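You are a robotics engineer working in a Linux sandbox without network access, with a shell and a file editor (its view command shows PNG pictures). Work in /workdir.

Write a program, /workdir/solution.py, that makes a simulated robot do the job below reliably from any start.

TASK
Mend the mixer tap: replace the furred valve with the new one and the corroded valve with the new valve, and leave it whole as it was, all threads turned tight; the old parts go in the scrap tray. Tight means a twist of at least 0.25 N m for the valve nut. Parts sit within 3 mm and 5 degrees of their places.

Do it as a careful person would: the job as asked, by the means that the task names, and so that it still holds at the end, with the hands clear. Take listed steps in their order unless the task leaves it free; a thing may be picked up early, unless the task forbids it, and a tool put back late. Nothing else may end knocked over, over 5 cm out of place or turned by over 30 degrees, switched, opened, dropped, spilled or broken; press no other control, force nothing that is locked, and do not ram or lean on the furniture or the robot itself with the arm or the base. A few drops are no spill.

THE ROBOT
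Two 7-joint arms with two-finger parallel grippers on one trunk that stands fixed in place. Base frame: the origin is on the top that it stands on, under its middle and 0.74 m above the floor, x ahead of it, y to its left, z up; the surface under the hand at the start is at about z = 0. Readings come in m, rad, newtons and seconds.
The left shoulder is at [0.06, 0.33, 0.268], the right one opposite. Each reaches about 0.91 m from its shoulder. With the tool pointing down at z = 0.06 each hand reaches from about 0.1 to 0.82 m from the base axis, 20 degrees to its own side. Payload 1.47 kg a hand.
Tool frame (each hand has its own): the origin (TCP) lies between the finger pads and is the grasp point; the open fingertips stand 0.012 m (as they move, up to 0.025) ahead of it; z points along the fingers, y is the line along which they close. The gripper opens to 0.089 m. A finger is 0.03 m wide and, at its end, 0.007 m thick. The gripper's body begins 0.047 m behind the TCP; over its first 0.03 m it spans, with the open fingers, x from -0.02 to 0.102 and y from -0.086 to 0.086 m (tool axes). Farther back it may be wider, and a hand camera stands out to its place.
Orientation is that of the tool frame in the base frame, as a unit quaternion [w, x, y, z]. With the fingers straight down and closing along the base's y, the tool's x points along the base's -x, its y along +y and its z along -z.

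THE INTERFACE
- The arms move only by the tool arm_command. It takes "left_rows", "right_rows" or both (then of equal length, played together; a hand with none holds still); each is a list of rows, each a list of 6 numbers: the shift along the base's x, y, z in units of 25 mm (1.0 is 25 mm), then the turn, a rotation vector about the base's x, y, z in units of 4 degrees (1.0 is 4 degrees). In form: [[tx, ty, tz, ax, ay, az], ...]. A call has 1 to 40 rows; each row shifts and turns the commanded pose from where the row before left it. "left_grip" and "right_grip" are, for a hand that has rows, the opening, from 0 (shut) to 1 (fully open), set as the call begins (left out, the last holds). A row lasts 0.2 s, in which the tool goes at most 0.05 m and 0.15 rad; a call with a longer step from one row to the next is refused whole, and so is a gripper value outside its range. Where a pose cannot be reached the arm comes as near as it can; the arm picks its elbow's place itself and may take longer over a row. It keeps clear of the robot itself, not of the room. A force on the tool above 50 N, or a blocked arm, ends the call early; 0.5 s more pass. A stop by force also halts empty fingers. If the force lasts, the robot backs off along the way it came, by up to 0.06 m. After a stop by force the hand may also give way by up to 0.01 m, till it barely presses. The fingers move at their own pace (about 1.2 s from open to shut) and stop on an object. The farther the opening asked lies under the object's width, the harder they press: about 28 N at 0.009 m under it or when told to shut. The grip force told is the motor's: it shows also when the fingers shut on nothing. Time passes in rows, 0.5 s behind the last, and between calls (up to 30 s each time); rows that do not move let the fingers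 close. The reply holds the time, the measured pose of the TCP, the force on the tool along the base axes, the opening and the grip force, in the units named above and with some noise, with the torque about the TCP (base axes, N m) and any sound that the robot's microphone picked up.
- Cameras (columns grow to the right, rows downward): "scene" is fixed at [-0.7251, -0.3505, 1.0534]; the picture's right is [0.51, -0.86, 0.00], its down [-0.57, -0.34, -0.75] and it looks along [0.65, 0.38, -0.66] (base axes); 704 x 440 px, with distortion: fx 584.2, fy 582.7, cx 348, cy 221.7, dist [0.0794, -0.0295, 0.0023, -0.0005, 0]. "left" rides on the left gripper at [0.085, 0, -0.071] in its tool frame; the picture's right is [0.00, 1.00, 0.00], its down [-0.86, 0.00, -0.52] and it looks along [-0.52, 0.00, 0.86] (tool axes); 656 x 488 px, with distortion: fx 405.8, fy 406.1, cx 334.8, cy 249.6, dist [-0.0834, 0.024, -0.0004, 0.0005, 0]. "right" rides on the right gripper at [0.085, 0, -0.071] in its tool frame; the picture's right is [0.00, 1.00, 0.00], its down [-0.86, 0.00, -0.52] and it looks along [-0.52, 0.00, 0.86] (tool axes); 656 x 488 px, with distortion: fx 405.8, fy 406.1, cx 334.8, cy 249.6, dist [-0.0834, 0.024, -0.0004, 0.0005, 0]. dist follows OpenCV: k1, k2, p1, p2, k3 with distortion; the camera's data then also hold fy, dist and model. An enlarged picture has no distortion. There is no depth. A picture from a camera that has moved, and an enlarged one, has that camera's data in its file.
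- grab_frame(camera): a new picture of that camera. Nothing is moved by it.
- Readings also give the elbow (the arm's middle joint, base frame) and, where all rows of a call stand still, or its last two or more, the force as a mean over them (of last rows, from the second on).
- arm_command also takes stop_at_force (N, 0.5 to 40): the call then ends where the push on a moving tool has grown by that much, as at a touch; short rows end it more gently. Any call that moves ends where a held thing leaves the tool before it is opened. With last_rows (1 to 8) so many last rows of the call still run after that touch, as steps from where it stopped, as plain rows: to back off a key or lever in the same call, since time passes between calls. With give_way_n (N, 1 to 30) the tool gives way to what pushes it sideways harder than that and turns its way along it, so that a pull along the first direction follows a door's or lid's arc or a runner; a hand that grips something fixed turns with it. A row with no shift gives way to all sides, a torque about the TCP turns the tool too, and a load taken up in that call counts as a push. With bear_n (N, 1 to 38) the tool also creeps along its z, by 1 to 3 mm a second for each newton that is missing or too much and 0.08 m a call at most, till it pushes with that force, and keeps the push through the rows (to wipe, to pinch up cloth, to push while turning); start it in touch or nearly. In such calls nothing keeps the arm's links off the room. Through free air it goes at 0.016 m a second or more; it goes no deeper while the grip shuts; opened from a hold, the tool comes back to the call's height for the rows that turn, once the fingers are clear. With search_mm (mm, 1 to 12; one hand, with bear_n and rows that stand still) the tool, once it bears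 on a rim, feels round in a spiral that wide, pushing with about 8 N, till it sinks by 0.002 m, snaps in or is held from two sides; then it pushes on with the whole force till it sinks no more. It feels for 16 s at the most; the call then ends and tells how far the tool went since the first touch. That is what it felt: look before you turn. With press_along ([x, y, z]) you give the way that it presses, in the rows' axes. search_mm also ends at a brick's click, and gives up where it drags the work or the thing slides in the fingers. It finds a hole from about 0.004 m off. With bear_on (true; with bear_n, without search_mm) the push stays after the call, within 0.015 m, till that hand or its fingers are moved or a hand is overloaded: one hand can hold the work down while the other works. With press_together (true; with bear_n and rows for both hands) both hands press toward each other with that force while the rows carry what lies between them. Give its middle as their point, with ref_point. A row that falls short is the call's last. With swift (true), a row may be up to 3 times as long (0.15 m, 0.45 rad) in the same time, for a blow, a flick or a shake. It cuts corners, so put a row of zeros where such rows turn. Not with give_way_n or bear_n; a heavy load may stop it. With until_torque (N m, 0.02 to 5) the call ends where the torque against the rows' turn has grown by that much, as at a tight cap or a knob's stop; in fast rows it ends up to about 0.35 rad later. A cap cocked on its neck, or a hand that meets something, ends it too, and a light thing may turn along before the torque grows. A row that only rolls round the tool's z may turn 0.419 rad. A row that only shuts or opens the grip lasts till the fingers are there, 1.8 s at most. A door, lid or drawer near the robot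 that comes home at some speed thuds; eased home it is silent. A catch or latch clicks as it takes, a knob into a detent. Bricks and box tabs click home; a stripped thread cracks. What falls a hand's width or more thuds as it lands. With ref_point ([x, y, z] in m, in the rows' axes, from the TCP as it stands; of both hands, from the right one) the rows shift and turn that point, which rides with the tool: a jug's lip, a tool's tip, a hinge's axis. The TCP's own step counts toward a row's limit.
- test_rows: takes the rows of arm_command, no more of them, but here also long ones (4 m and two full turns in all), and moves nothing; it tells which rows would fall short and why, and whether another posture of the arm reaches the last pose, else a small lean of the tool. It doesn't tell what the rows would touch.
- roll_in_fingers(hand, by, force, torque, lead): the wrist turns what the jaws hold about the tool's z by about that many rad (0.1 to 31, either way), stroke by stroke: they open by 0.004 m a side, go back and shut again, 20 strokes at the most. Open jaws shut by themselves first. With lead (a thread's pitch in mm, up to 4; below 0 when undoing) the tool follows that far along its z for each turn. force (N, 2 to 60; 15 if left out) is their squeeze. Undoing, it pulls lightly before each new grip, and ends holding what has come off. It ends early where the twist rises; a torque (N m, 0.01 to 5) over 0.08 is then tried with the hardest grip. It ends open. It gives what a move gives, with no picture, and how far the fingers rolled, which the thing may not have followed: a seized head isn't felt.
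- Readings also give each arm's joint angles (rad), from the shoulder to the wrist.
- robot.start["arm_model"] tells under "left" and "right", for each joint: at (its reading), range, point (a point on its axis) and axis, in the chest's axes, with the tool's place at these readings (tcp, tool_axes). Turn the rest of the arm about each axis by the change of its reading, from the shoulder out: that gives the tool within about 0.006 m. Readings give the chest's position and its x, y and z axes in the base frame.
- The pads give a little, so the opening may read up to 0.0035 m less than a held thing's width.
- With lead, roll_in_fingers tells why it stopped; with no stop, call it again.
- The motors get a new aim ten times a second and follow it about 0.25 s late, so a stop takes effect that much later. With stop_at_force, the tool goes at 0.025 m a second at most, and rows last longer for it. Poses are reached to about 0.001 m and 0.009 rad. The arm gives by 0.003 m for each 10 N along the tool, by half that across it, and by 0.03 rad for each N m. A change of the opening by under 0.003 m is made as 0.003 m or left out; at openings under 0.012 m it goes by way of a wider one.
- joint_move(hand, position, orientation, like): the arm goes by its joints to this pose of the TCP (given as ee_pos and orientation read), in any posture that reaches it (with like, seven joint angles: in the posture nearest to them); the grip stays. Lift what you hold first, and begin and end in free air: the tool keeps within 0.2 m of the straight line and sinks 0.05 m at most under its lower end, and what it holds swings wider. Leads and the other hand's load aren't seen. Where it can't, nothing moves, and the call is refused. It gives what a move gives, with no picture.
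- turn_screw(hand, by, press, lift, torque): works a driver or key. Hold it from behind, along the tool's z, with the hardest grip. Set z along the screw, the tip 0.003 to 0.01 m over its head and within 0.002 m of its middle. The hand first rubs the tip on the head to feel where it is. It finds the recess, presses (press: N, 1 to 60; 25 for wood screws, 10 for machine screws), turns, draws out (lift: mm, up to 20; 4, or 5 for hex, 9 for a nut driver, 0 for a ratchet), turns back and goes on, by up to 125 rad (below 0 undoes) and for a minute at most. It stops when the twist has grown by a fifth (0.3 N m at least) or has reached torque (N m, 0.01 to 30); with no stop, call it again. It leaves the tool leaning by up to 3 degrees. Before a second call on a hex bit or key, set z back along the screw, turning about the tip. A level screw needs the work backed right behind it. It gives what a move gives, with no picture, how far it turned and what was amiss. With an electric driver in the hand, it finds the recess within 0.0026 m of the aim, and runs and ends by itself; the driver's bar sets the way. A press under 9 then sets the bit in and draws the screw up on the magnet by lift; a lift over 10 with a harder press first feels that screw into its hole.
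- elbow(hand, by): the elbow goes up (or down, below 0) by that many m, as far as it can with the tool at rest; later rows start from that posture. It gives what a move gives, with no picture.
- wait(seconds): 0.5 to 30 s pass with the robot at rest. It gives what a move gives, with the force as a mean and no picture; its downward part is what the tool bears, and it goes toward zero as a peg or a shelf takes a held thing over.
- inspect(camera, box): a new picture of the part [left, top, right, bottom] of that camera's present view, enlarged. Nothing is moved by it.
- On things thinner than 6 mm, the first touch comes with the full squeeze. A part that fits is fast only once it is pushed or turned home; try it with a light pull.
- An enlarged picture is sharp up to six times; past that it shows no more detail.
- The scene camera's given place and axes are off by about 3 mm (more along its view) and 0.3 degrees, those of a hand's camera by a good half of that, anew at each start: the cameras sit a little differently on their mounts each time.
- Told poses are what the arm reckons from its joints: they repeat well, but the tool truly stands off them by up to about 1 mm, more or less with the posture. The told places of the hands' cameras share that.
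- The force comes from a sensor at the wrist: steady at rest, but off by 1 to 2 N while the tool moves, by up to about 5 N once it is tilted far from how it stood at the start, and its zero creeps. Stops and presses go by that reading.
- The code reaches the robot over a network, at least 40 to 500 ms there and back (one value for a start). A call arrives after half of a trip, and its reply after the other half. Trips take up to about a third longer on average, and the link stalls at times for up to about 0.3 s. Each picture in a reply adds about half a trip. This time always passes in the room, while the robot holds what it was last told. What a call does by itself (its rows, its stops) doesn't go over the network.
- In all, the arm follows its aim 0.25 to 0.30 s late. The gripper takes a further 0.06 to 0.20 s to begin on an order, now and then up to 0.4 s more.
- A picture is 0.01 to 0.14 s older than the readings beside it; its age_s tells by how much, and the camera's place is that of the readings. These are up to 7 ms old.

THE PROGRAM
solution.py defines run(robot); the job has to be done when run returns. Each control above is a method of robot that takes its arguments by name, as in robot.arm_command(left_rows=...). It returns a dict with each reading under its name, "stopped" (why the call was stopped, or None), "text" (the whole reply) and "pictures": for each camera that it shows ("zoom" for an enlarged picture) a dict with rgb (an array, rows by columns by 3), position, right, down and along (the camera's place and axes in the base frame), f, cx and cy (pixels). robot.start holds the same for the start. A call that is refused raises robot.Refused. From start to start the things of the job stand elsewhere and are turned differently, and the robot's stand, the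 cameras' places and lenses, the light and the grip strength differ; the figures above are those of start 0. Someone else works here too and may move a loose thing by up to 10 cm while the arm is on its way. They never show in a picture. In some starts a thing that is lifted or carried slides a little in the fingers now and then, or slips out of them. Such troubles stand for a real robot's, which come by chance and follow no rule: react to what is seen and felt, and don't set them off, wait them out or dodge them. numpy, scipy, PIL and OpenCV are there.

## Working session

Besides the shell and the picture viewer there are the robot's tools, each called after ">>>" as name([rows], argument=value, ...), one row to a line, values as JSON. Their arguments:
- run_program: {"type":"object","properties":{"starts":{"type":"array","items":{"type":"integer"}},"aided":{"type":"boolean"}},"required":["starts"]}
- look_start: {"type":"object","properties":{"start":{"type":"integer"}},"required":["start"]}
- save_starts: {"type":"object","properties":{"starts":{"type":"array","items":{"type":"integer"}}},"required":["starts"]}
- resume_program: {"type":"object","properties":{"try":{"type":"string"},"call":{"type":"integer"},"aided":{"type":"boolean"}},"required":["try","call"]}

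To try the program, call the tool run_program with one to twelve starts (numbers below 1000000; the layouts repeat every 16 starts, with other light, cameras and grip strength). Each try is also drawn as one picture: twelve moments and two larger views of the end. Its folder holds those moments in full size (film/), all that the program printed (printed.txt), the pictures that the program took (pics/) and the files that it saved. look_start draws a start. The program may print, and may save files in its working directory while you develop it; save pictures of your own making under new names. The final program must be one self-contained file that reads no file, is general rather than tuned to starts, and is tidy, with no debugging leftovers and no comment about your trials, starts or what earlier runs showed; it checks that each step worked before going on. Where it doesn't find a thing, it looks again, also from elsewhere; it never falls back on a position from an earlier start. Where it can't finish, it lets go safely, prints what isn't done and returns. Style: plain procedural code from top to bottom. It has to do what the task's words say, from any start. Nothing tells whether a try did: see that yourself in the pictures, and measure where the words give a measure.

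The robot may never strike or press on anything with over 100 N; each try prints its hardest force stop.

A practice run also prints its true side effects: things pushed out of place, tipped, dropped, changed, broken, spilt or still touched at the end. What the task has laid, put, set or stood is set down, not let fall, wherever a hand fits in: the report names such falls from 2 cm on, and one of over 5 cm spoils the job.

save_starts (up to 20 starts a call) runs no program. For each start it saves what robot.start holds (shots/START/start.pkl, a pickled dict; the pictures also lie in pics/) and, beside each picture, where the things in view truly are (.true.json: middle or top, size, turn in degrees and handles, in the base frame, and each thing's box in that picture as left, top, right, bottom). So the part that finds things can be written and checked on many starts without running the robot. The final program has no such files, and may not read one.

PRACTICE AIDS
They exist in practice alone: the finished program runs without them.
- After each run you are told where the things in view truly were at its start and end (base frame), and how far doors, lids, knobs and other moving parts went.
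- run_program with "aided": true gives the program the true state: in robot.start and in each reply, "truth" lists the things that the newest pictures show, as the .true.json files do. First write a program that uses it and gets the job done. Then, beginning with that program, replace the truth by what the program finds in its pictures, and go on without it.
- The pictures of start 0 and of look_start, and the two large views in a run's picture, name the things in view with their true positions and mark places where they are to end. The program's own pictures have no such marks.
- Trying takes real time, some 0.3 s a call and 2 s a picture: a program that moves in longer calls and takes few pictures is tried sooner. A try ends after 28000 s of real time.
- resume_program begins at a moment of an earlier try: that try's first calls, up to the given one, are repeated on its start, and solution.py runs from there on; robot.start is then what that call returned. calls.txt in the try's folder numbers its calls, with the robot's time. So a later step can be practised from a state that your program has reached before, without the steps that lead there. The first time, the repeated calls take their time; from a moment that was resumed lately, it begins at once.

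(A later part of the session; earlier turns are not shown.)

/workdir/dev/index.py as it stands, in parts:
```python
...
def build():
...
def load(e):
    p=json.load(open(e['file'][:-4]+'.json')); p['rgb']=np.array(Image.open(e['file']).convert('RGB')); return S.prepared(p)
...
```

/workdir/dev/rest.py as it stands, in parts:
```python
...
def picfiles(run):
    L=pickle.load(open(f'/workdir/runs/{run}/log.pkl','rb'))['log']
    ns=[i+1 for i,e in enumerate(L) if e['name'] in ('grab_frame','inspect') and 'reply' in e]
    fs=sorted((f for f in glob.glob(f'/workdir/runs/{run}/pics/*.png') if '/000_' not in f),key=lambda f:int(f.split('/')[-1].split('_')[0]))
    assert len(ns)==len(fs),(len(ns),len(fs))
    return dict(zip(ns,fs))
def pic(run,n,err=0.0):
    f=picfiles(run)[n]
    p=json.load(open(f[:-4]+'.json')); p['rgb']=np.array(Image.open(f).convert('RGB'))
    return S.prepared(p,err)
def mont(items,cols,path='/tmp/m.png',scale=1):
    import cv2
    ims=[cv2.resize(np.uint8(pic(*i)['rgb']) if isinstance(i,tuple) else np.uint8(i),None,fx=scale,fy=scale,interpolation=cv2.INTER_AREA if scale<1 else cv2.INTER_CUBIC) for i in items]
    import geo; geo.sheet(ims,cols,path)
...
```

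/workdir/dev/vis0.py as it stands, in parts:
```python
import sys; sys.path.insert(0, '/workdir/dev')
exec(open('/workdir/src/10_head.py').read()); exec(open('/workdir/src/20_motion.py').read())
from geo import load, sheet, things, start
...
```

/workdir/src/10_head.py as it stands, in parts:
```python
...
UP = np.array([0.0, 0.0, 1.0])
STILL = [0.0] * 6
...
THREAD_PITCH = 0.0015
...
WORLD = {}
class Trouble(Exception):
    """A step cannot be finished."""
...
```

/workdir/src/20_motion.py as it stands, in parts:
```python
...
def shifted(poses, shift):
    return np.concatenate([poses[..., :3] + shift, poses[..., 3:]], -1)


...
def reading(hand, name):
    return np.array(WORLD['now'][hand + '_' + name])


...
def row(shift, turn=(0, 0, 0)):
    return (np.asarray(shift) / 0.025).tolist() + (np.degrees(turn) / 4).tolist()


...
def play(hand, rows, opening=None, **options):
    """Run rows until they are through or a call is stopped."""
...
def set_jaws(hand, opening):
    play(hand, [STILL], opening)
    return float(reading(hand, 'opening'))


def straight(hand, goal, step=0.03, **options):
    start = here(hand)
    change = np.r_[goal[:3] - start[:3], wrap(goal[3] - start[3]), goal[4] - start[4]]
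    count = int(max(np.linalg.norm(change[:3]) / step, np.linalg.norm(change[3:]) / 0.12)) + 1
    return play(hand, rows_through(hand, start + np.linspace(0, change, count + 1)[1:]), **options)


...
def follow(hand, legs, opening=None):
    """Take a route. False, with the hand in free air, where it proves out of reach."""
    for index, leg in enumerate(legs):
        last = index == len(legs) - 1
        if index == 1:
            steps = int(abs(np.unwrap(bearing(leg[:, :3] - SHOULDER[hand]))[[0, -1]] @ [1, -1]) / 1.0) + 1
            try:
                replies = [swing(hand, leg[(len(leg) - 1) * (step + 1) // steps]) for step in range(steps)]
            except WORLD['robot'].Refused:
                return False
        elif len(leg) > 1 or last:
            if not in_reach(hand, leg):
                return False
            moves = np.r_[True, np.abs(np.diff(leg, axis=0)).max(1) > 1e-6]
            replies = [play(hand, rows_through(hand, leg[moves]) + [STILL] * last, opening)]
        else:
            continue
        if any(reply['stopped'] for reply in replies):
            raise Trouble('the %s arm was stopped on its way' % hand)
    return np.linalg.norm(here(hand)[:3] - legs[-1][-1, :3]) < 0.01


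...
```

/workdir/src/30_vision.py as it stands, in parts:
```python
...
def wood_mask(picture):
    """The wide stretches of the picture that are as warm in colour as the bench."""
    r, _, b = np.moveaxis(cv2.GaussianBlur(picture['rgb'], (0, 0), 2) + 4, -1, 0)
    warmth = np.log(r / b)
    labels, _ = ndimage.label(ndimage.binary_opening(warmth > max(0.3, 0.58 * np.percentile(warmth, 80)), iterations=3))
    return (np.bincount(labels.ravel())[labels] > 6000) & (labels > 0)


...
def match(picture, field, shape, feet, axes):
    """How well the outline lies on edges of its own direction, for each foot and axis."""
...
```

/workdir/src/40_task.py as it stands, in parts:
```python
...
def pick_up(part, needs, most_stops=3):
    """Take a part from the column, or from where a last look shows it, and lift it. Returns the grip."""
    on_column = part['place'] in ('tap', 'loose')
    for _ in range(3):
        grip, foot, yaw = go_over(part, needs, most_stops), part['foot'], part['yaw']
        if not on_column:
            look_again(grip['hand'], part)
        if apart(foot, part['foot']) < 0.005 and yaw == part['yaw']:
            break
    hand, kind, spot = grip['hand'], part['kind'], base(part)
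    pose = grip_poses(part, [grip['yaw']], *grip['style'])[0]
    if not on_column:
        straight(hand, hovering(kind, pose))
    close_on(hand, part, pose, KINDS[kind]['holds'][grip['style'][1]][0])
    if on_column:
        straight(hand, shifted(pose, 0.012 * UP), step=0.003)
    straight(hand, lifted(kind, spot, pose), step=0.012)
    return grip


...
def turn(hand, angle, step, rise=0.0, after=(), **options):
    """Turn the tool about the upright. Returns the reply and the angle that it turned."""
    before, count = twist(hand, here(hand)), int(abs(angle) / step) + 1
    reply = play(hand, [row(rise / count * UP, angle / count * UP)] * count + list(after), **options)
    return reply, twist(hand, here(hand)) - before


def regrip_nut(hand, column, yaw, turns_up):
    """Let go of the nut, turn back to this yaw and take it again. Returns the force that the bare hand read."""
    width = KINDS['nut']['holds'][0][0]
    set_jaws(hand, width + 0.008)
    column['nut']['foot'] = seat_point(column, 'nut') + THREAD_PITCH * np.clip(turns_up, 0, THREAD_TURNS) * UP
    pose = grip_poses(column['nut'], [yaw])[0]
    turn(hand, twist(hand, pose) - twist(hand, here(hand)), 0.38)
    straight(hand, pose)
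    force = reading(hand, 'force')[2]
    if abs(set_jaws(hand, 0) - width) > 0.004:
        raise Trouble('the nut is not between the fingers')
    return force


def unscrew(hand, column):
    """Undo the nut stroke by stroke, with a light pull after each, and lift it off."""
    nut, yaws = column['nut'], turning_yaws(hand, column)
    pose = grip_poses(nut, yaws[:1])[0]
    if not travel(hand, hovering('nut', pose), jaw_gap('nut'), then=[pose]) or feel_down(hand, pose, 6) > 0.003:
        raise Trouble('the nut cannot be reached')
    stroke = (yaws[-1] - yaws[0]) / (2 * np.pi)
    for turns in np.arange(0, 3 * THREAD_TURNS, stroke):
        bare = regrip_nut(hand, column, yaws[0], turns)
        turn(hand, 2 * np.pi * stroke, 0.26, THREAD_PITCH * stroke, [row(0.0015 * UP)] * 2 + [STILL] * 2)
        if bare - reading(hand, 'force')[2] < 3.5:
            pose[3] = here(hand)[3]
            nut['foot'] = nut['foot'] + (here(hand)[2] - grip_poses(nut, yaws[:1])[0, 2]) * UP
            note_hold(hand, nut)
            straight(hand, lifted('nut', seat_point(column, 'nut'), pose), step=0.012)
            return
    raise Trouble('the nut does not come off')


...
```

```bash
cd /workdir && tail -32 runs/027_start28/printed.txt | cut -c1-250; echo; grep -n -B12 -A6 "DROP hot valve" runs/027_start29/printed.txt | cut -c1-250;  tail -22 runs/027_start29/printed.txt | cut -c1-250
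```

```text
the cold nut slipped out of the fingers
  708 l 1216 8 [0.2373 -0.1197 0.2553 60 31] j3 0.37 F[0.2 0.3 0.0] Tz 0.03 op 0.0888 g 0 travel<view<_seek<seek 
  709 pic left snap<view<_seek<seek
   ONCOLUMN {'name': 'valve nut', 'centre': [0.255, -0.09, 0.114], 'size': [0.038, 0.038, 0.016], 'yaw': 122.0, 'tilt': 0, 'foot_top_z': [0.106, 0.122]}
   SEEK cold nut lost at [ 0.255 -0.088  0.   ] -> loose [ 0.2537 -0.0897  0.116 ] tilt 0 truth ('valve nut', [0.255, -0.09, 0.114], 0, 122.0)
  711 l 1220 7 [0.1843 0.0142 0.3317 47 -0] j3 0.17 F[0.1 0.3 0.0] Tz 0.02 op 0.0888 g 0 retire<make_room<travel<go_over 
  712 l 1222 JM [0.3551 0.1608 0.3322 85 -0] j3 0.03 F[0.1 0.4 0.1] Tz 0.01 op 0.0888 g 0 retire<make_room<travel<go_over 
  714 l 1224 4 [0.3544 0.1612 0.3794 84 -0] j3 0.03 F[0.0 0.3 -0.1] Tz 0.01 op 0.0888 g 0 retire<make_room<travel<go_over 
  716 r 1226 6 [-0.2070 -0.4851 0.3495 -110 0] j3 -0.14 F[-0.4 0.0 -0.5] Tz 0.03 op 0.0529 g 0 travel<go_over<pick_up<strip 
  717 r 1228 JM [-0.0191 -0.6287 0.3498 -62 0] j3 -0.04 F[-0.4 -0.1 -0.7] Tz 0.03 op 0.0529 g 0 travel<go_over<pick_up<strip 
  718 r 1231 JM [0.2470 -0.5756 0.3503 -6 0] j3 -0.03 F[-0.1 0.3 -0.7] Tz 0.03 op 0.0529 g 0 travel<go_over<pick_up<strip 
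  719 r 1233 JM [0.3677 -0.3340 0.3501 49 -0] j3 0.01 F[-0.1 0.0 -0.4] Tz 0.03 op 0.0529 g 0 travel<go_over<pick_up<strip 
  720 r 1235 JM [0.2546 -0.0901 0.3496 105 0] j3 0.01 F[-0.2 0.0 -0.8] Tz 0.03 op 0.0529 g 0 travel<go_over<pick_up<strip 
  722 r 1237 7 [0.2531 -0.0900 0.1983 105 0] j3 0.02 F[0.0 0.2 -0.3] Tz 0.03 op 0.0529 g 0 travel<go_over<pick_up<strip 
  724 r 1242 22 [0.2544 -0.0897 0.1377 105 0] j3 0.03 F[-0.2 0.1 -0.4] Tz 0.03 op 0.0529 g 0 feel_down<close_on<pick_up<strip 
  725 r 1243 1 [0.2545 -0.0897 0.1378 105 0] j3 0.03 F[-0.3 0.2 -0.5] Tz 0.03 op 0.0529 g 0 settle<close_on<pick_up<strip 
  726 r 1244 1 [0.2526 -0.0897 0.1375 105 0] j3 0.03 F[-0.4 0.1 -0.9] Tz 0.02 op 0.0529 g 0 settle<close_on<pick_up<strip 
  727 r 1245 1 [0.2543 -0.0896 0.1377 105 0] j3 0.02 F[0.0 0.2 -0.5] Tz 0.03 op 0.0529 g 0 settle<close_on<pick_up<strip 
  728 r 1246 1 [0.2550 -0.0894 0.1379 105 0] j3 0.02 F[4.2 0.6 -0.5] Tz 0.04 op 0.0389 g 28 set_jaws<close_on<pick_up<strip 
  729 r 1248 4 [0.2549 -0.0895 0.1380 105 0] j3 0.03 F[16.0 14.6 -29.2] Tz 0.10 op 0.0389 g 28 straight<pick_up<strip 
  730 r 1249 6 [0.2553 -0.0877 0.1559 105 0] j3 0.03 F[-8.0 -4.0 23.5] Tz 0.03 op 0.0081 g 17 straight<pick_up<strip stops so far: 1, the hardest at 75 N | stopped in row 2 (right hand): the force on the tool passed its limit at 75 N (the readings ar
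  732 l 1252 2 [0.3557 0.1608 0.3498 84 -0] j3 0.04 F[0.4 0.1 -0.3] Tz 0.00 op 0.0888 g 0 retire<make_room<travel<park stops so far: 1, the hardest at 75 N
  733 l 1253 JM [0.3894 0.2421 0.3498 99 0] j3 -0.01 F[-0.2 0.3 -0.1] Tz 0.02 op 0.0888 g 0 retire<make_room<travel<park stops so far: 1, the hardest at 75 N
  735 l 1254 3 [0.3877 0.2418 0.3800 99 0] j3 -0.01 F[0.0 0.2 0.1] Tz 0.01 op 0.0888 g 0 retire<make_room<travel<park stops so far: 1, the hardest at 75 N
  737 r 1256 19 [0.2541 -0.0903 0.1759 105 0] j3 0.03 F[0.9 1.1 -2.7] Tz 0.03 op 0.0081 g 28 travel<park<strip stops so far: 2, the hardest at 75 N | stopped in row 4 (right hand): the force on the tool passed its limit at 50 N (the readings are from
not finished: the right arm was stopped on its way
  739 r 1258 18 [0.2528 -0.0913 0.2467 105 0] j3 0.03 F[-0.6 -0.5 -1.1] Tz 0.03 op 0.0000 g 22 travel<park<stand_back stops so far: 2, the hardest at 75 N | stopped in row 4 (right hand): the held thing left the tool
  740 r 1260 1 [0.2527 -0.0914 0.2467 105 0] j3 0.03 F[-0.1 -0.2 -0.8] Tz 0.04 op 0.0532 g 0 set_jaws<check_hold<travel<park stops so far: 2, the hardest at 75 N
  741 r 1260 1 [0.2527 -0.0914 0.2467 105 0] j3 0.03 F[-0.2 -0.1 -0.9] Tz 0.04 op 0.0532 g 0 straight<check_hold<travel<park stops so far: 2, the hardest at 75 N
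  743 r 1263 7 [0.3009 -0.0897 0.3800 99 -0] j3 -0.01 F[-0.5 0.2 -0.5] Tz 0.03 op 0.0532 g 0 retire<withdraw<stand_back stops so far: 2, the hardest at 75 N
cpu 176
                                                                                                                                                                                                                                                          

131-  157 r 269 JM [0.2279 -0.5790 0.3680 -42 0] j3 0.00 F[-0.3 0.5 0.3] Tz 0.00 op 0.0530 g 0 retire<make_room<travel<scrap 
132-  158 r 271 JM [0.0281 -0.6278 0.3683 -78 0] j3 -0.04 F[-0.3 0.5 0.3] Tz 0.01 op 0.0530 g 0 retire<make_room<travel<scrap 
133-  159 r 273 JM [-0.1781 -0.5124 0.3686 -120 -0] j3 -0.06 F[-0.3 0.2 0.3] Tz 0.00 op 0.0530 g 0 retire<make_room<travel<scrap 
134-  161 r 276 11 [-0.4427 -0.6200 0.3806 -145 0] j3 -0.15 F[-0.1 0.3 0.2] Tz 0.01 op 0.0530 g 0 retire<make_room<travel<scrap 
135-  163 l 280 16 [0.2140 -0.3465 0.2181 -30 -0] j3 0.11 F[-0.2 0.0 -0.7] Tz -0.01 op 0.0156 g 29 travel<scrap 
136-  164 pic left snap<scrap
137-  165 test right hand would fall short: row 10, 11, 12 (row 10: the arm would meet the other arm; short by 0.009 m and 0.017 rad; another posture of the arm reaches the last pose)
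138-  166 test right hand would fall short: row 8, 9, 10, 11, 12, 13, 14, 15, 16 (row 8: the arm would meet the other arm; short by 0.022 m and 0.017 rad; another posture of the arm reaches the last pose)
139-  167 test right hand would fall short: row 10, 11, 12 (row 10: the arm would meet the other arm; short by 0.02 m and 0.052 rad; another posture of the arm reaches the last pose)
140-  168 test right hand would fall short: row 14, 15, 16, 17 (row 14: the arm would meet the other arm; short by 0.019 m and 0.035 rad; another posture of the arm reaches the last pose)
141-  170 l 284 1 [0.2148 -0.3465 0.2188 -30 0] j3 0.11 F[-0.2 0.1 -0.5] Tz -0.02 op 0.0156 g 28 travel<carry_over<scrap 
142-  171 l 286 3 [0.2148 -0.3465 0.2187 -30 0] j3 0.11 F[-0.1 0.0 -0.2] Tz -0.01 op 0.0275 g 0 travel<carry_over<scrap heard: thud
143:   DROP hot valve [ 0.215 -0.346  0.219 -0.532  0.   ]
144-  172 l 287 1 [0.2148 -0.3465 0.2186 -30 0] j3 0.11 F[-0.2 0.0 0.0] Tz -0.01 op 0.0388 g 0 set_jaws<check_hold<travel<carry_over heard: thud
145-  173 l 288 1 [0.2144 -0.3464 0.2200 -30 0] j3 0.12 F[0.0 0.0 -0.4] Tz -0.01 op 0.0388 g 0 straight<check_hold<travel<carry_over 
146-the hot valve slipped out of the fingers
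147-  174 test right hand would fall short: row 11, 12 (row 11: the arm would meet the other arm; short by 0.019 m and 0.035 rad; another posture of the arm reaches the last pose)
148-  175 test right hand would fall short: row 13, 14 (row 13: the arm would meet the other arm; short by 0.032 m and 0.052 rad; another posture of the arm reaches the last pose)
149-  176 test right hand would fall short: row 16, 17, 18 (row 16: the arm would meet the other arm; short by 0.019 m and 0.035 rad; another posture of the arm reaches the last pose)
  167 test right hand would fall short: row 10, 11, 12 (row 10: the arm would meet the other arm; short by 0.02 m and 0.052 rad; another posture of the arm reaches the last pose)
  168 test right hand would fall short: row 14, 15, 16, 17 (row 14: the arm would meet the other arm; short by 0.019 m and 0.035 rad; another posture of the arm reaches the last pose)
  170 l 284 1 [0.2148 -0.3465 0.2188 -30 0] j3 0.11 F[-0.2 0.1 -0.5] Tz -0.02 op 0.0156 g 28 travel<carry_over<scrap 
  171 l 286 3 [0.2148 -0.3465 0.2187 -30 0] j3 0.11 F[-0.1 0.0 -0.2] Tz -0.01 op 0.0275 g 0 travel<carry_over<scrap heard: thud
   DROP hot valve [ 0.215 -0.346  0.219 -0.532  0.   ]
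  172 l 287 1 [0.2148 -0.3465 0.2186 -30 0] j3 0.11 F[-0.2 0.0 0.0] Tz -0.01 op 0.0388 g 0 set_jaws<check_hold<travel<carry_over heard: thud
  173 l 288 1 [0.2144 -0.3464 0.2200 -30 0] j3 0.12 F[0.0 0.0 -0.4] Tz -0.01 op 0.0388 g 0 straight<check_hold<travel<carry_over 
the hot valve slipped out of the fingers
  174 test right hand would fall short: row 11, 12 (row 11: the arm would meet the other arm; short by 0.019 m and 0.035 rad; another posture of the arm reaches the last pose)
  175 test right hand would fall short: row 13, 14 (row 13: the arm would meet the other arm; short by 0.032 m and 0.052 rad; another posture of the arm reaches the last pose)
  176 test right hand would fall short: row 16, 17, 18 (row 16: the arm would meet the other arm; short by 0.019 m and 0.035 rad; another posture of the arm reaches the last pose)
  177 test right hand would fall short: row 12, 13 (row 12: the arm would meet the other arm; short by 0.005 m and 0.0 rad; another posture of the arm reaches the last pose)
  178 test right hand would fall short: row 17, 18 (row 17: the arm would meet the other arm; short by 0.013 m and 0.052 rad; another posture of the arm reaches the last pose)
  179 test right hand would fall short: row 10 (row 10: the arm would meet the other arm; short by 0.03 m and 0.07 rad; another posture of the arm reaches the last pose)
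  181 l 294 7 [0.2207 -0.3566 0.2345 -42 6] j3 0.12 F[-0.1 -0.3 0.4] Tz 0.00 op 0.0887 g 0 travel<view<_seek<seek stops so far: 1 | stopped in row 5 (left hand): the arm was blocked (arm near the other arm)
   SEEK hot valve lost at [ 0.215 -0.346  0.   ] -> lost [ 0.2148 -0.3465  0.033 ] tilt 0 truth ('new valve', [0.34, 0.135, 0.033], 0, -66.0)
not finished: the left arm was stopped on its way
  183 l 298 8 [0.1850 -0.2031 0.3495 -2 -0] j3 0.06 F[-0.2 -0.3 0.4] Tz -0.01 op 0.0887 g 0 retire<withdraw<stand_back stops so far: 1
  184 l 300 JM [0.3883 -0.1090 0.3493 -8 -0] j3 -0.05 F[-0.1 -0.2 -0.5] Tz -0.01 op 0.0887 g 0 retire<withdraw<stand_back stops so far: 1
  186 l 302 8 [0.4704 -0.0795 0.3804 -10 0] j3 -0.09 F[-0.1 -0.2 -0.3] Tz -0.01 op 0.0887 g 0 retire<withdraw<stand_back stops so far: 1
cpu 26
                                                                                                                                                                                                                                                          
```

```bash
cd /workdir && awk '/DROP hot shroud/{c++} c>=1' runs/027_start23/printed.txt | grep -v "view<" | cut -c1-220 | head -40;  awk '/DROP hot shroud/{c++} c>=1' runs/027_start25/printed.txt | cut -c1-220 | head -24
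```

```text
   DROP hot shroud [ 0.204 -0.01   0.137  1.562  0.003]
  83 r 113 1 [0.2041 -0.0098 0.1368 90 0] j3 -0.02 F[-0.1 0.1 0.0] Tz -0.01 op 0.0620 g 0 set_jaws<check_hold<straight<pick_up head pan, tilt: [-0.194, 1.187]
  84 r 114 3 [0.2033 -0.0108 0.2170 90 0] j3 -0.01 F[0.1 0.1 0.1] Tz 0.00 op 0.0620 g 0 straight<check_hold<straight<pick_up head pan, tilt: [-0.194, 1.187]
the hot shroud slipped out of the fingers
   ONCOLUMN {'name': 'tap shroud', 'centre': [0.205, -0.01, 0.117], 'size': [0.047, 0.047, 0.03], 'yaw': -90.0, 'tilt': 0, 'foot_top_z': [0.102, 0.133]}
   SEEK hot shroud lost at [ 0.204 -0.01   0.   ] -> loose [ 0.2039 -0.0103  0.1172] tilt 0 truth ('tap shroud', [0.205, -0.01, 0.117], 0, -90.0)
  89 r 120 7 [0.2044 -0.0112 0.2081 90 0] j3 -0.01 F[-0.2 0.1 0.3] Tz -0.02 op 0.0620 g 0 travel<go_over<pick_up<strip head pan, tilt: [-0.194, 1.187]
  91 r 126 25 [0.2049 -0.0096 0.1303 90 0] j3 0.00 F[-0.2 0.2 0.4] Tz 0.00 op 0.0620 g 0 feel_down<close_on<pick_up<strip head pan, tilt: [-0.194, 1.187]
  92 r 127 1 [0.2048 -0.0097 0.1304 90 0] j3 0.00 F[-0.1 0.2 0.2] Tz 0.00 op 0.0620 g 0 settle<close_on<pick_up<strip head pan, tilt: [-0.194, 1.187]
  93 r 128 1 [0.2033 -0.0103 0.1304 90 0] j3 0.00 F[-0.1 0.3 0.3] Tz -0.01 op 0.0620 g 0 settle<close_on<pick_up<strip head pan, tilt: [-0.194, 1.187]
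  94 r 128 1 [0.2034 -0.0103 0.1304 90 0] j3 0.00 F[-0.1 0.1 0.3] Tz -0.01 op 0.0620 g 0 settle<close_on<pick_up<strip head pan, tilt: [-0.194, 1.187]
  95 r 130 1 [0.2042 -0.0106 0.1311 90 0] j3 0.00 F[0.2 -0.1 0.6] Tz -0.01 op 0.0467 g 27 set_jaws<close_on<pick_up<strip head pan, tilt: [-0.194, 1.187]
  96 r 132 4 [0.2042 -0.0109 0.1423 90 0] j3 0.00 F[3.0 -0.5 -1.5] Tz -0.02 op 0.0467 g 28 straight<pick_up<strip head pan, tilt: [-0.194, 1.187]
  97 r 134 6 [0.2038 -0.0093 0.2046 90 0] j3 0.01 F[-0.1 0.1 -0.6] Tz -0.01 op 0.0467 g 27 straight<pick_up<strip head pan, tilt: [-0.194, 1.187]
  99 r 136 12 [0.3773 -0.0057 0.2197 50 0] j3 -0.10 F[-0.2 0.1 -0.2] Tz -0.01 op 0.0212 g 2 travel<park<strip head pan, tilt: [-0.194, 1.187] | heard: thud | stopped in row 9 (right hand): the held thing left the tool
  100 r 138 1 [0.3773 -0.0055 0.2201 50 0] j3 -0.10 F[-0.5 0.3 0.2] Tz -0.01 op 0.0612 g 0 set_jaws<check_hold<travel<park head pan, tilt: [-0.194, 1.187]
  101 r 139 1 [0.3773 -0.0055 0.2201 50 0] j3 -0.10 F[-0.3 0.2 0.3] Tz -0.01 op 0.0612 g 0 straight<check_hold<travel<park head pan, tilt: [-0.194, 1.187]
the hot shroud slipped out of the fingers
   ONCOLUMN {'name': 'tap shroud', 'centre': [0.205, -0.01, 0.117], 'size': [0.047, 0.047, 0.03], 'yaw': -90.0, 'tilt': 0, 'foot_top_z': [0.102, 0.133]}
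   SEEK hot shroud lost at [ 0.377 -0.006  0.   ] -> loose [ 0.2039 -0.0103  0.1172] tilt 0 truth ('tap shroud', [0.205, -0.01, 0.117], 0, -90.0)
  106 r 145 9 [0.2032 -0.0100 0.2080 90 -0] j3 0.03 F[0.0 0.1 0.3] Tz -0.01 op 0.0620 g 0 travel<go_over<pick_up<strip head pan, tilt: [-0.194, 1.187]
  108 r 150 25 [0.2038 -0.0101 0.1303 90 -0] j3 0.04 F[-0.3 0.2 0.5] Tz -0.01 op 0.0620 g 0 feel_down<close_on<pick_up<strip head pan, tilt: [-0.194, 1.187]
  109 r 152 1 [0.2055 -0.0104 0.1307 90 -0] j3 0.04 F[4.6 -1.1 0.2] Tz -0.02 op 0.0380 g 28 set_jaws<close_on<pick_up<strip head pan, tilt: [-0.194, 1.187]
  110 r 154 1 [0.2055 -0.0104 0.1307 90 -0] j3 0.04 F[-0.3 0.0 0.4] Tz -0.02 op 0.0616 g 0 set_jaws<close_on<pick_up<strip head pan, tilt: [-0.194, 1.187]
  111 r 155 3 [0.2010 -0.0101 0.2082 90 -0] j3 0.05 F[0.0 -0.1 0.5] Tz 0.00 op 0.0616 g 0 straight<close_on<pick_up<strip head pan, tilt: [-0.194, 1.187]
the hot shroud was not between the fingers
   ONCOLUMN {'name': 'tap shroud', 'centre': [0.205, -0.01, 0.117], 'size': [0.047, 0.047, 0.03], 'yaw': -90.0, 'tilt': 0, 'foot_top_z': [0.102, 0.133]}
   SEEK hot shroud lost at [ 0.204 -0.01   0.102] -> loose [ 0.2039 -0.0103  0.1172] tilt 0 truth ('tap shroud', [0.205, -0.01, 0.117], 0, -90.0)
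  116 r 160 7 [0.2041 -0.0099 0.2071 90 -0] j3 0.07 F[-0.3 0.1 0.2] Tz 0.00 op 0.0616 g 0 travel<go_over<pick_up<strip head pan, tilt: [-0.194, 1.187]
  118 r 166 25 [0.2040 -0.0104 0.1317 90 -0] j3 0.09 F[-0.2 0.3 0.6] Tz -0.01 op 0.0616 g 0 feel_down<close_on<pick_up<strip head pan, tilt: [-0.194, 1.187]
  119 r 168 1 [0.2055 -0.0104 0.1320 90 0] j3 0.08 F[3.5 0.0 0.5] Tz 0.00 op 0.0380 g 28 set_jaws<close_on<pick_up<strip head pan, tilt: [-0.194, 1.187]
  120 r 169 1 [0.2044 -0.0103 0.1318 90 0] j3 0.09 F[-0.3 0.1 0.2] Tz -0.02 op 0.0616 g 0 set_jaws<close_on<pick_up<strip head pan, tilt: [-0.194, 1.187]
  121 r 170 3 [0.2031 -0.0106 0.2072 90 0] j3 0.05 F[-0.1 0.2 0.1] Tz -0.01 op 0.0616 g 0 straight<close_on<pick_up<strip head pan, tilt: [-0.194, 1.187]
the hot shroud was not between the fingers
   ONCOLUMN {'name': 'tap shroud', 'centre': [0.205, -0.01, 0.117], 'size': [0.047, 0.047, 0.03], 'yaw': -90.0, 'tilt': 0, 'foot_top_z': [0.102, 0.133]}
   SEEK hot shroud lost at [ 0.204 -0.01   0.102] -> lost [ 0.2039 -0.0103  0.1172] tilt 0 truth ('tap shroud', [0.205, -0.01, 0.117], 0, -90.0)
not finished: stuck on column
  126 r 176 7 [0.2349 -0.0689 0.3768 76 -0] j3 0.01 F[-0.3 0.3 0.3] Tz -0.01 op 0.0888 g 0 retire<withdraw<stand_back head pan, tilt: [-0.194, 1.187]
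  127 r 177 JM [0.2829 -0.1082 0.3769 72 -0] j3 0.00 F[0.0 0.1 0.0] Tz -0.03 op 0.0888 g 0 retire<withdraw<stand_back head pan, tilt: [-0.194, 1.187]
  129 r 178 4 [0.2993 -0.0893 0.3797 72 -0] j3 0.02 F[0.0 0.4 0.4] Tz -0.02 op 0.0888 g 0 retire<withdraw<stand_back head pan, tilt: [-0.194, 1.187]
   DROP hot shroud [ 0.51   0.138  0.22   0.755 -0.175]
  128 r 226 1 [0.5102 0.1381 0.2199 43 -10] j3 0.13 F[-0.3 0.1 0.2] Tz 0.00 op 0.0621 g 0 set_jaws<check_hold<travel<park 
  129 r 228 2 [0.5089 0.1372 0.2197 44 -10] j3 0.01 F[0.0 0.3 0.3] Tz 0.00 op 0.0621 g 0 straight<check_hold<travel<park 
the hot shroud slipped out of the fingers
  131 r 233 11 [0.4784 0.1196 0.2547 30 31] j3 -0.07 F[-0.8 -0.9 0.1] Tz 0.02 op 0.0888 g 0 travel<view<_seek<seek 
  132 pic right snap<view<_seek<seek
  134 r 240 24 [0.3805 0.1813 0.2747 180 1] j3 0.35 F[0.1 0.1 0.2] Tz 0.00 op 0.0888 g 0 travel<view<_seek<seek 
  135 pic right snap<view<_seek<seek
  137 r 245 15 [0.5103 0.1331 0.3271 90 16] j3 0.13 F[-0.6 -0.7 0.2] Tz -0.02 op 0.0888 g 0 travel<view<_seek<seek 
  138 pic right snap<view<_seek<seek
  140 r 254 33 [0.5090 0.0828 0.3149 -90 -14] j3 -0.38 F[-0.6 -0.7 0.0] Tz -0.03 op 0.0888 g 0 travel<view<_seek<seek 
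  141 pic right snap<view<_seek<seek
   free 0.16 [0.599 0.124 0.154] [-0.4  -0.24  0.88]
   free 0.17 [0.599 0.123 0.153] [-0.42 -0.17  0.89]
   free 0.16 [0.599 0.123 0.152] [-0.41 -0.14  0.9 ]
   TRUE {'name': 'tap shroud', 'centre': [0.51, 0.139, 0.207], 'size': [0.047, 0.047, 0.03], 'yaw': -135.0, 'tilt': 0, 'foot_top_z': [0.192, 0.223]} fit 0.16 [0.5988 0.124  0.1537] [-0.4  -0.24  0.88]
   SEEK hot shroud lost at [0.51  0.138 0.   ] -> bench [0.51  0.139 0.207] tilt 0 truth ('tap shroud', [0.51, 0.139, 0.207], 0, -135.0)
  143 r 263 25 [0.5097 0.1390 0.2966 45 0] j3 -0.04 F[0.1 -0.2 -0.1] Tz 0.00 op 0.0621 g 0 travel<go_over<pick_up<strip 
  145 pic right snap<look_again<pick_up<strip
   FIT hot shroud [0.4922 0.1498 0.207 ] score 0.14 truth ('tap shroud', [0.51, 0.139, 0.207], 0)
the hot shroud is not where it was
  147 r 267 7 [0.4787 0.1209 0.2562 30 31] j3 -0.14 F[-0.4 -1.0 0.0] Tz 0.05 op 0.0888 g 0 travel<view<_seek<seek 
  148 pic right snap<view<_seek<seek
  150 r 274 20 [0.4063 0.1811 0.2735 150 1] j3 0.19 F[-0.1 0.1 0.2] Tz -0.01 op 0.0888 g 0 travel<view<_seek<seek 
```

```bash
cd /workdir && grep -n -B14 "DROP cold nut" runs/027_start28/printed.txt | cut -c1-200; cd dev && cat > c9.py <<'E'
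from rest import *
for run,ns in (('027_start25',[132,135,138]),('027_start23',None)):
    D=pickle.load(open(f'/workdir/runs/{run}/log.pkl','rb'))
    print(run,[(i+1,len(e['reply'].get('truth') or [])) for i,e in enumerate(D['log']) if e['name']=='grab_frame'][5:18])
ks=sorted(picfiles('027_start23'))
mont([('027_start25',n) for n in (132,135,138)]+[('027_start23',k) for k in ks[-3:]],3,scale=0.7)
E
python c9.py
```

```text
583-  690 l 1180 16 [0.2541 -0.0887 0.1929 152 -0] j3 0.42 F[0.2 0.7 -0.1] Tz 0.01 op 0.0537 g 0 travel<unscrew<strip 
584-  692 l 1185 22 [0.2541 -0.0904 0.1332 152 -0] j3 0.42 F[0.2 0.5 0.1] Tz 0.01 op 0.0537 g 0 feel_down<unscrew<strip 
585-  693 l 1186 1 [0.2541 -0.0904 0.1331 152 -0] j3 0.42 F[0.3 0.6 0.1] Tz 0.01 op 0.0464 g 0 set_jaws<regrip_nut<unscrew<strip 
586-  694 l 1187 1 [0.2541 -0.0904 0.1332 152 -0] j3 0.42 F[0.3 0.6 0.1] Tz 0.01 op 0.0464 g 0 turn<regrip_nut<unscrew<strip 
587-  695 l 1188 1 [0.2531 -0.0901 0.1331 152 -0] j3 0.42 F[0.3 0.6 0.1] Tz 0.02 op 0.0464 g 0 straight<regrip_nut<unscrew<strip 
588-  696 l 1189 1 [0.2534 -0.0896 0.1332 152 -0] j3 0.42 F[0.4 0.6 0.2] Tz 0.04 op 0.0389 g 28 set_jaws<regrip_nut<unscrew<strip 
589-  697 l 1194 24 [0.2548 -0.0893 0.1344 78 0] j3 0.20 F[4.1 -3.4 -4.4] Tz -0.01 op 0.0389 g 28 turn<unscrew<strip 
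590-  698 l 1196 1 [0.2548 -0.0892 0.1343 78 0] j3 0.20 F[0.1 0.5 0.0] Tz 0.01 op 0.0467 g 0 set_jaws<regrip_nut<unscrew<strip 
591-  699 l 1200 14 [0.2542 -0.0897 0.1380 152 0] j3 0.52 F[0.0 0.6 0.0] Tz 0.01 op 0.0467 g 0 turn<regrip_nut<unscrew<strip 
592-  700 l 1200 1 [0.2527 -0.0893 0.1336 152 -0] j3 0.52 F[0.2 0.3 0.1] Tz 0.01 op 0.0467 g 0 straight<regrip_nut<unscrew<strip 
593-  701 l 1202 1 [0.2530 -0.0892 0.1340 152 -0] j3 0.52 F[0.3 0.5 0.3] Tz 0.01 op 0.0389 g 28 set_jaws<regrip_nut<unscrew<strip 
594-  702 l 1208 24 [0.2550 -0.0884 0.1350 78 0] j3 0.27 F[4.3 -1.6 -2.7] Tz 0.01 op 0.0389 g 27 turn<unscrew<strip 
595-  703 l 1208 1 [0.2549 -0.0875 0.1384 78 0] j3 0.27 F[8.8 -8.9 -23.3] Tz 0.03 op 0.0389 g 27 straight<unscrew<strip 
596-  704 l 1210 3 [0.2550 -0.0876 0.1384 78 0] j3 0.27 F[0.1 0.2 0.0] Tz 0.01 op 0.0513 g 0 straight<unscrew<strip 
597:   DROP cold nut [ 0.255 -0.088  0.138  1.368  0.006]
027_start25 [(52, 9), (55, 9), (58, 9), (61, 9), (73, 9), (97, 10), (132, 0), (135, 0), (138, 0), (141, 0), (145, 0), (148, 0), (151, 0)]
027_start23 [(34, 9), (37, 8), (40, 9), (43, 9), (63, 0), (66, 0), (69, 0), (72, 0), (87, 0), (104, 0), (114, 0), (124, 0)]
```

View /tmp/m.png

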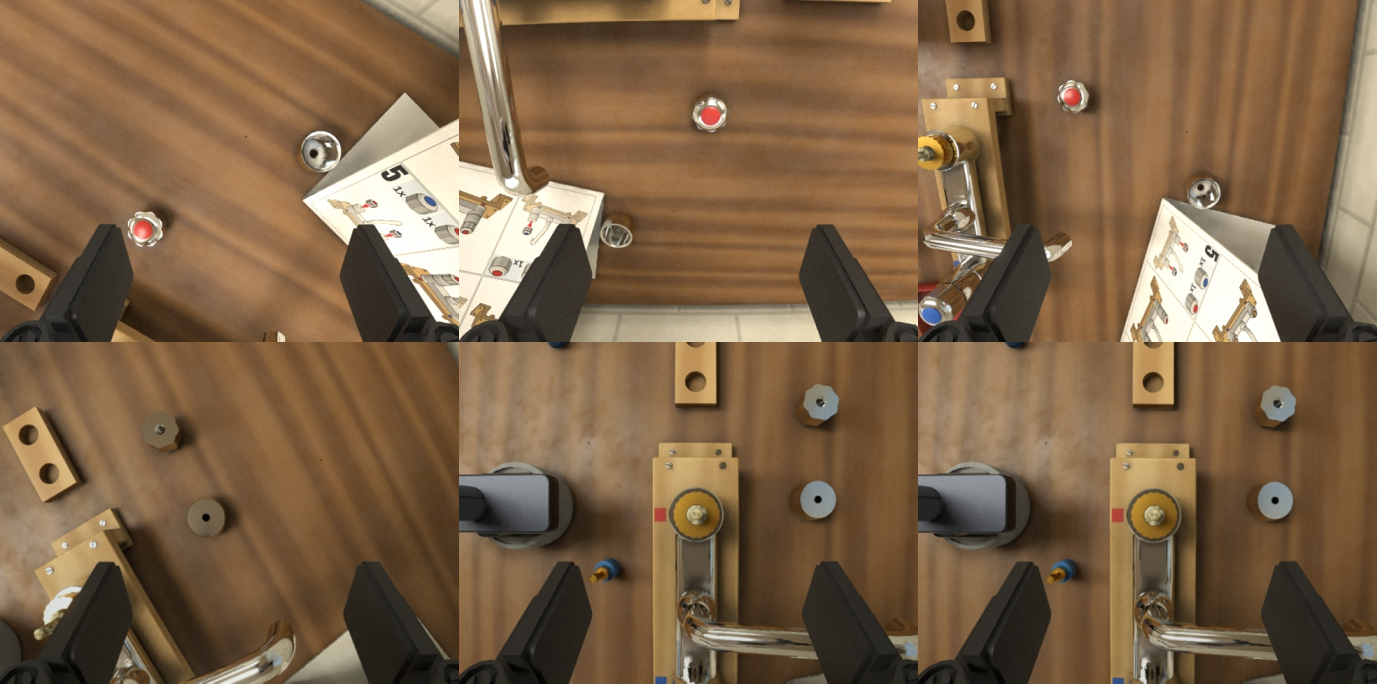

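```bash
cd /workdir && python - <<'E'
def sub(path, old, new):
    s=open(path).read(); assert s.count(old)==1,(path,old[:60],s.count(old)); open(path,'w').write(s.replace(old,new))
H='src/10_head.py'; M='src/20_motion.py'; V='src/30_vision.py'; T='src/40_task.py'
sub(T,'''        bare = regrip_nut(hand, column, yaws[0], turns)
        turn(hand, 2 * np.pi * stroke, 0.26, THREAD_PITCH * stroke, [row(0.0015 * UP)] * 2 + [STILL] * 2)
        if bare - reading(hand, 'force')[2] < 3.5:
''','''        regrip_nut(hand, column, yaws[0], turns)
        turn(hand, 2 * np.pi * stroke, 0.26, THREAD_PITCH * stroke)
        if not play(hand, [row(0.001 * UP)] * 10 + [STILL], stop_at_force=8)['stopped']:
''')
sub(T,'''take it again. Returns the force that the bare hand read."""''','''take it again."""''')
sub(T,'''    force = reading(hand, 'force')[2]
    if abs(set_jaws(hand, 0) - width) > 0.004:
        raise Trouble('the nut is not between the fingers')
    return force
''','''    if abs(set_jaws(hand, 0) - width) > 0.004:
        raise Trouble('the nut is not between the fingers')
''')
sub(T,'''    if on_column:
        straight(hand, shifted(pose, 0.012 * UP), step=0.003)
''','''    if on_column and (straight(hand, shifted(pose, 0.021 * UP), step=0.002)['stopped'] or reading(hand, 'force')[2] < -20):
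        del WORLD['held'][hand]
        raise Trouble('the %s does not come off' % part['name'])
''')
sub(M,'''        if any(reply['stopped'] for reply in replies):
            raise Trouble('the %s arm was stopped on its way' % hand)
''','''        if any('near the other arm' in reply['text'] for reply in replies):
            return False
        if any(reply['stopped'] for reply in replies):
            raise Trouble('the %s arm was stopped on its way' % hand)
''')
E
cd dev && cat > c10.py <<'E'
from index import *
import cv2
I=build()
def maps(p):
    r,g,b=np.moveaxis(np.log(cv2.GaussianBlur(p['rgb'],(0,0),1.2)+8),-1,0)
    wood=S.wood_mask(p)
    return np.median((r-g)[wood])-(r-g),(g-b)-np.median((g-b)[wood])
sel=[('027_start23',87),('027_start25',138),('026_start17',None),('027_start40',None)]
def first(run,name,k=0):
    c=[e for e in I if e['run']==run and '_seek' in e['who'] and any(name in t['name'] and t['centre'][2]<0.04 for t in e['truth'])]
    return c[k]['n']
sel[2]=('026_start17',first('026_start17','furred',0)); sel[3]=('027_start40',first('027_start40','furred',0))
ims=[]
for run,n in sel:
    p=pic(run,n); c,g=maps(p)
    ims+=[p['rgb'],np.dstack([np.clip(128+c*500,0,255)]*3),np.dstack([np.clip(128+g*250,0,255)]*3)]
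mont(ims,3,scale=0.72)
E
python c10.py
```

```text
(no output)
```

View /tmp/m.png

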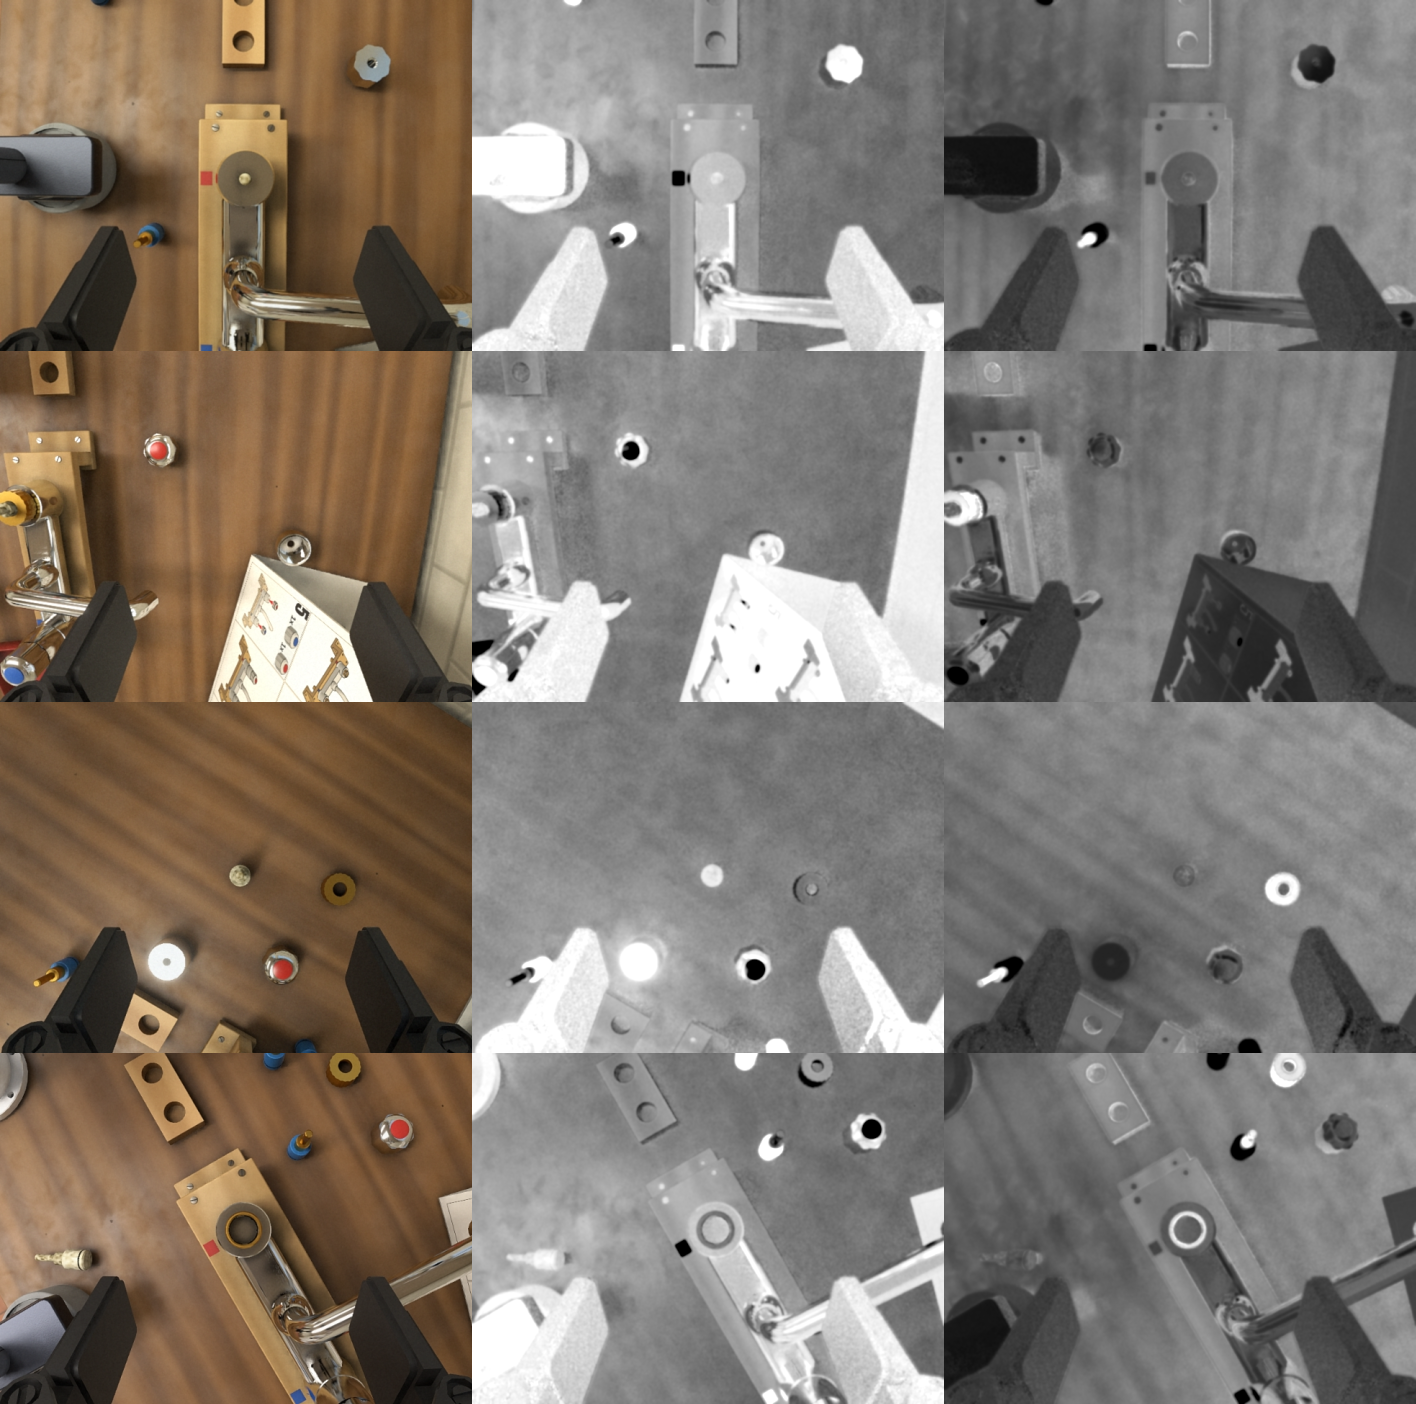

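```bash
cd /workdir && python - <<'E'
import glob,re
for d in sorted(glob.glob('runs/02[4-7]*')):
    L=open(d+'/printed.txt').read().split('\n'); tg=None
    for i,l in enumerate(L):
        m=re.match(r'  (\d+) ([lr]) (\d+) (\S+) \[(\S+) (\S+) (\S+) ',l)
        if m:
            last=m; lastl=l
            if ('set_jaws<close_on' in l or 'set_jaws<regrip' in l) and ' g 0 ' not in l: tg=int(m[3])
            if 'check_hold' not in l: prev=(m,l)
        if 'slipped out' in l and not any('DROP' in x for x in L[i-4:i]):
            m,pl=prev; s=next((x for x in L[i:] if 'SEEK' in x),'')
            print(d[5:],l.split(' slipped')[0][4:],'dt',int(m[3])-tg,m[4],'at',m[5][:5],m[6][:5],m[7][:5],re.search(r' g \d+ (\S+)',pl)[1][:30],'=>',s.split('truth')[-1][-45:])
E
```

```text
024_start10 hot head dt 4 3 at 0.254 0.339 0.210 straight<pull_off<strip => 
024_start10 hot nut dt 6 6 at 0.253 0.340 0.193 straight<unscrew<strip => 
024_start13 hot nut dt 10 JM at 0.254 0.040 0.280 travel<park<strip => 
024_start8 hot nut dt 5 7 at 0.120 0.121 0.280 travel<carry_over<put_on<screw => 
024_start9 hot nut dt 28 20 at 0.150 0.050 0.051 feel_down<set_down<park<strip => 
025_start33 hot valve dt 3 4 at 0.203 -0.11 0.193 straight<pick_up<scrap => 'new valve', [0.27, -0.134, 0.033], 0, -26.0)
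025_start33 hot nut dt 6 25 at 0.348 -0.12 0.219 travel<carry_over<put_on<fit => valve nut', [0.278, -0.054, 0.008], 0, -34.0)
025_start39 hot nut dt 7 33 at 0.249 -0.00 0.219 travel<carry_over<put_on<fit => alve nut', [0.713, -0.243, 0.02], 90, -165.0)
025_start41 hot shroud dt 4 16 at 0.400 0.153 0.219 travel<carry_over<put_on<fit => ap shroud', [0.479, 0.167, 0.015], 0, -126.0)
025_start41 new valve dt 1 4 at 0.380 0.240 0.099 straight<pick_up<fit => 'new valve', [0.378, 0.234, 0.033], 0, -96.0)
025_start41 cold nut dt 2 18 at 0.400 0.141 0.074 travel<carry_over<put_on<fit => 'valve nut', [0.393, 0.143, 0.008], 0, -36.0)
026_start17 hot nut dt 8 6 at 0.205 -0.11 0.191 straight<unscrew<strip => 'valve nut', [0.205, -0.11, 0.116], 0, -26.0)
026_start17 hot nut dt 11 3 at 0.459 -0.09 0.074 straight<park<strip => valve nut', [0.465, -0.064, 0.008], 0, -89.0)
026_start17 hot valve dt 3 4 at 0.206 -0.11 0.195 straight<pick_up<scrap => ed valve', [0.211, -0.101, 0.135], 23, -55.0)
026_start17 new valve dt 2 4 at 0.422 0.047 0.098 straight<pick_up<fit => ('new valve', [0.433, 0.065, 0.033], 0, 76.0)
026_start48 hot shroud dt 29 20 at 0.369 0.261 0.055 feel_down<set_down<park<strip => ap shroud', [0.371, 0.254, 0.015], 0, -127.0)
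027_start23 hot shroud dt 6 12 at 0.377 -0.00 0.219 travel<park<strip => tap shroud', [0.205, -0.01, 0.117], 0, -90.0)
027_start28 new valve dt 57 26 at 0.466 0.171 0.159 travel<park<fit => new valve', [0.681, 0.141, 0.012], 90, -84.0)
027_start28 cold shroud dt 4 6 at 0.254 -0.08 0.196 straight<pick_up<strip => tap shroud', [0.255, -0.09, 0.117], 0, -96.0)
027_start30 hot head dt 3 3 at 0.254 0.187 0.210 straight<pick_up<strip => ot tap head', [0.255, 0.19, 0.151], 0, -96.0)
027_start30 new valve dt 8 3 at 0.349 0.250 0.098 straight<park<fit => 'new valve', [0.322, 0.11, 0.012], 90, -11.0)
027_start40 hot nut dt 15 27 at 0.477 0.112 0.220 travel<park<strip =>  ('valve nut', [0.462, 0.1, 0.008], 0, 175.0)
027_start40 hot head dt 2 4 at 0.421 -0.02 0.074 straight<pick_up<fit => tap head', [0.432, -0.026, 0.016], 0, -118.0)
027_start40 cold shroud dt 3 6 at 0.255 -0.19 0.199 straight<pick_up<strip => ap shroud', [0.255, -0.189, 0.117], 0, -92.0)
```

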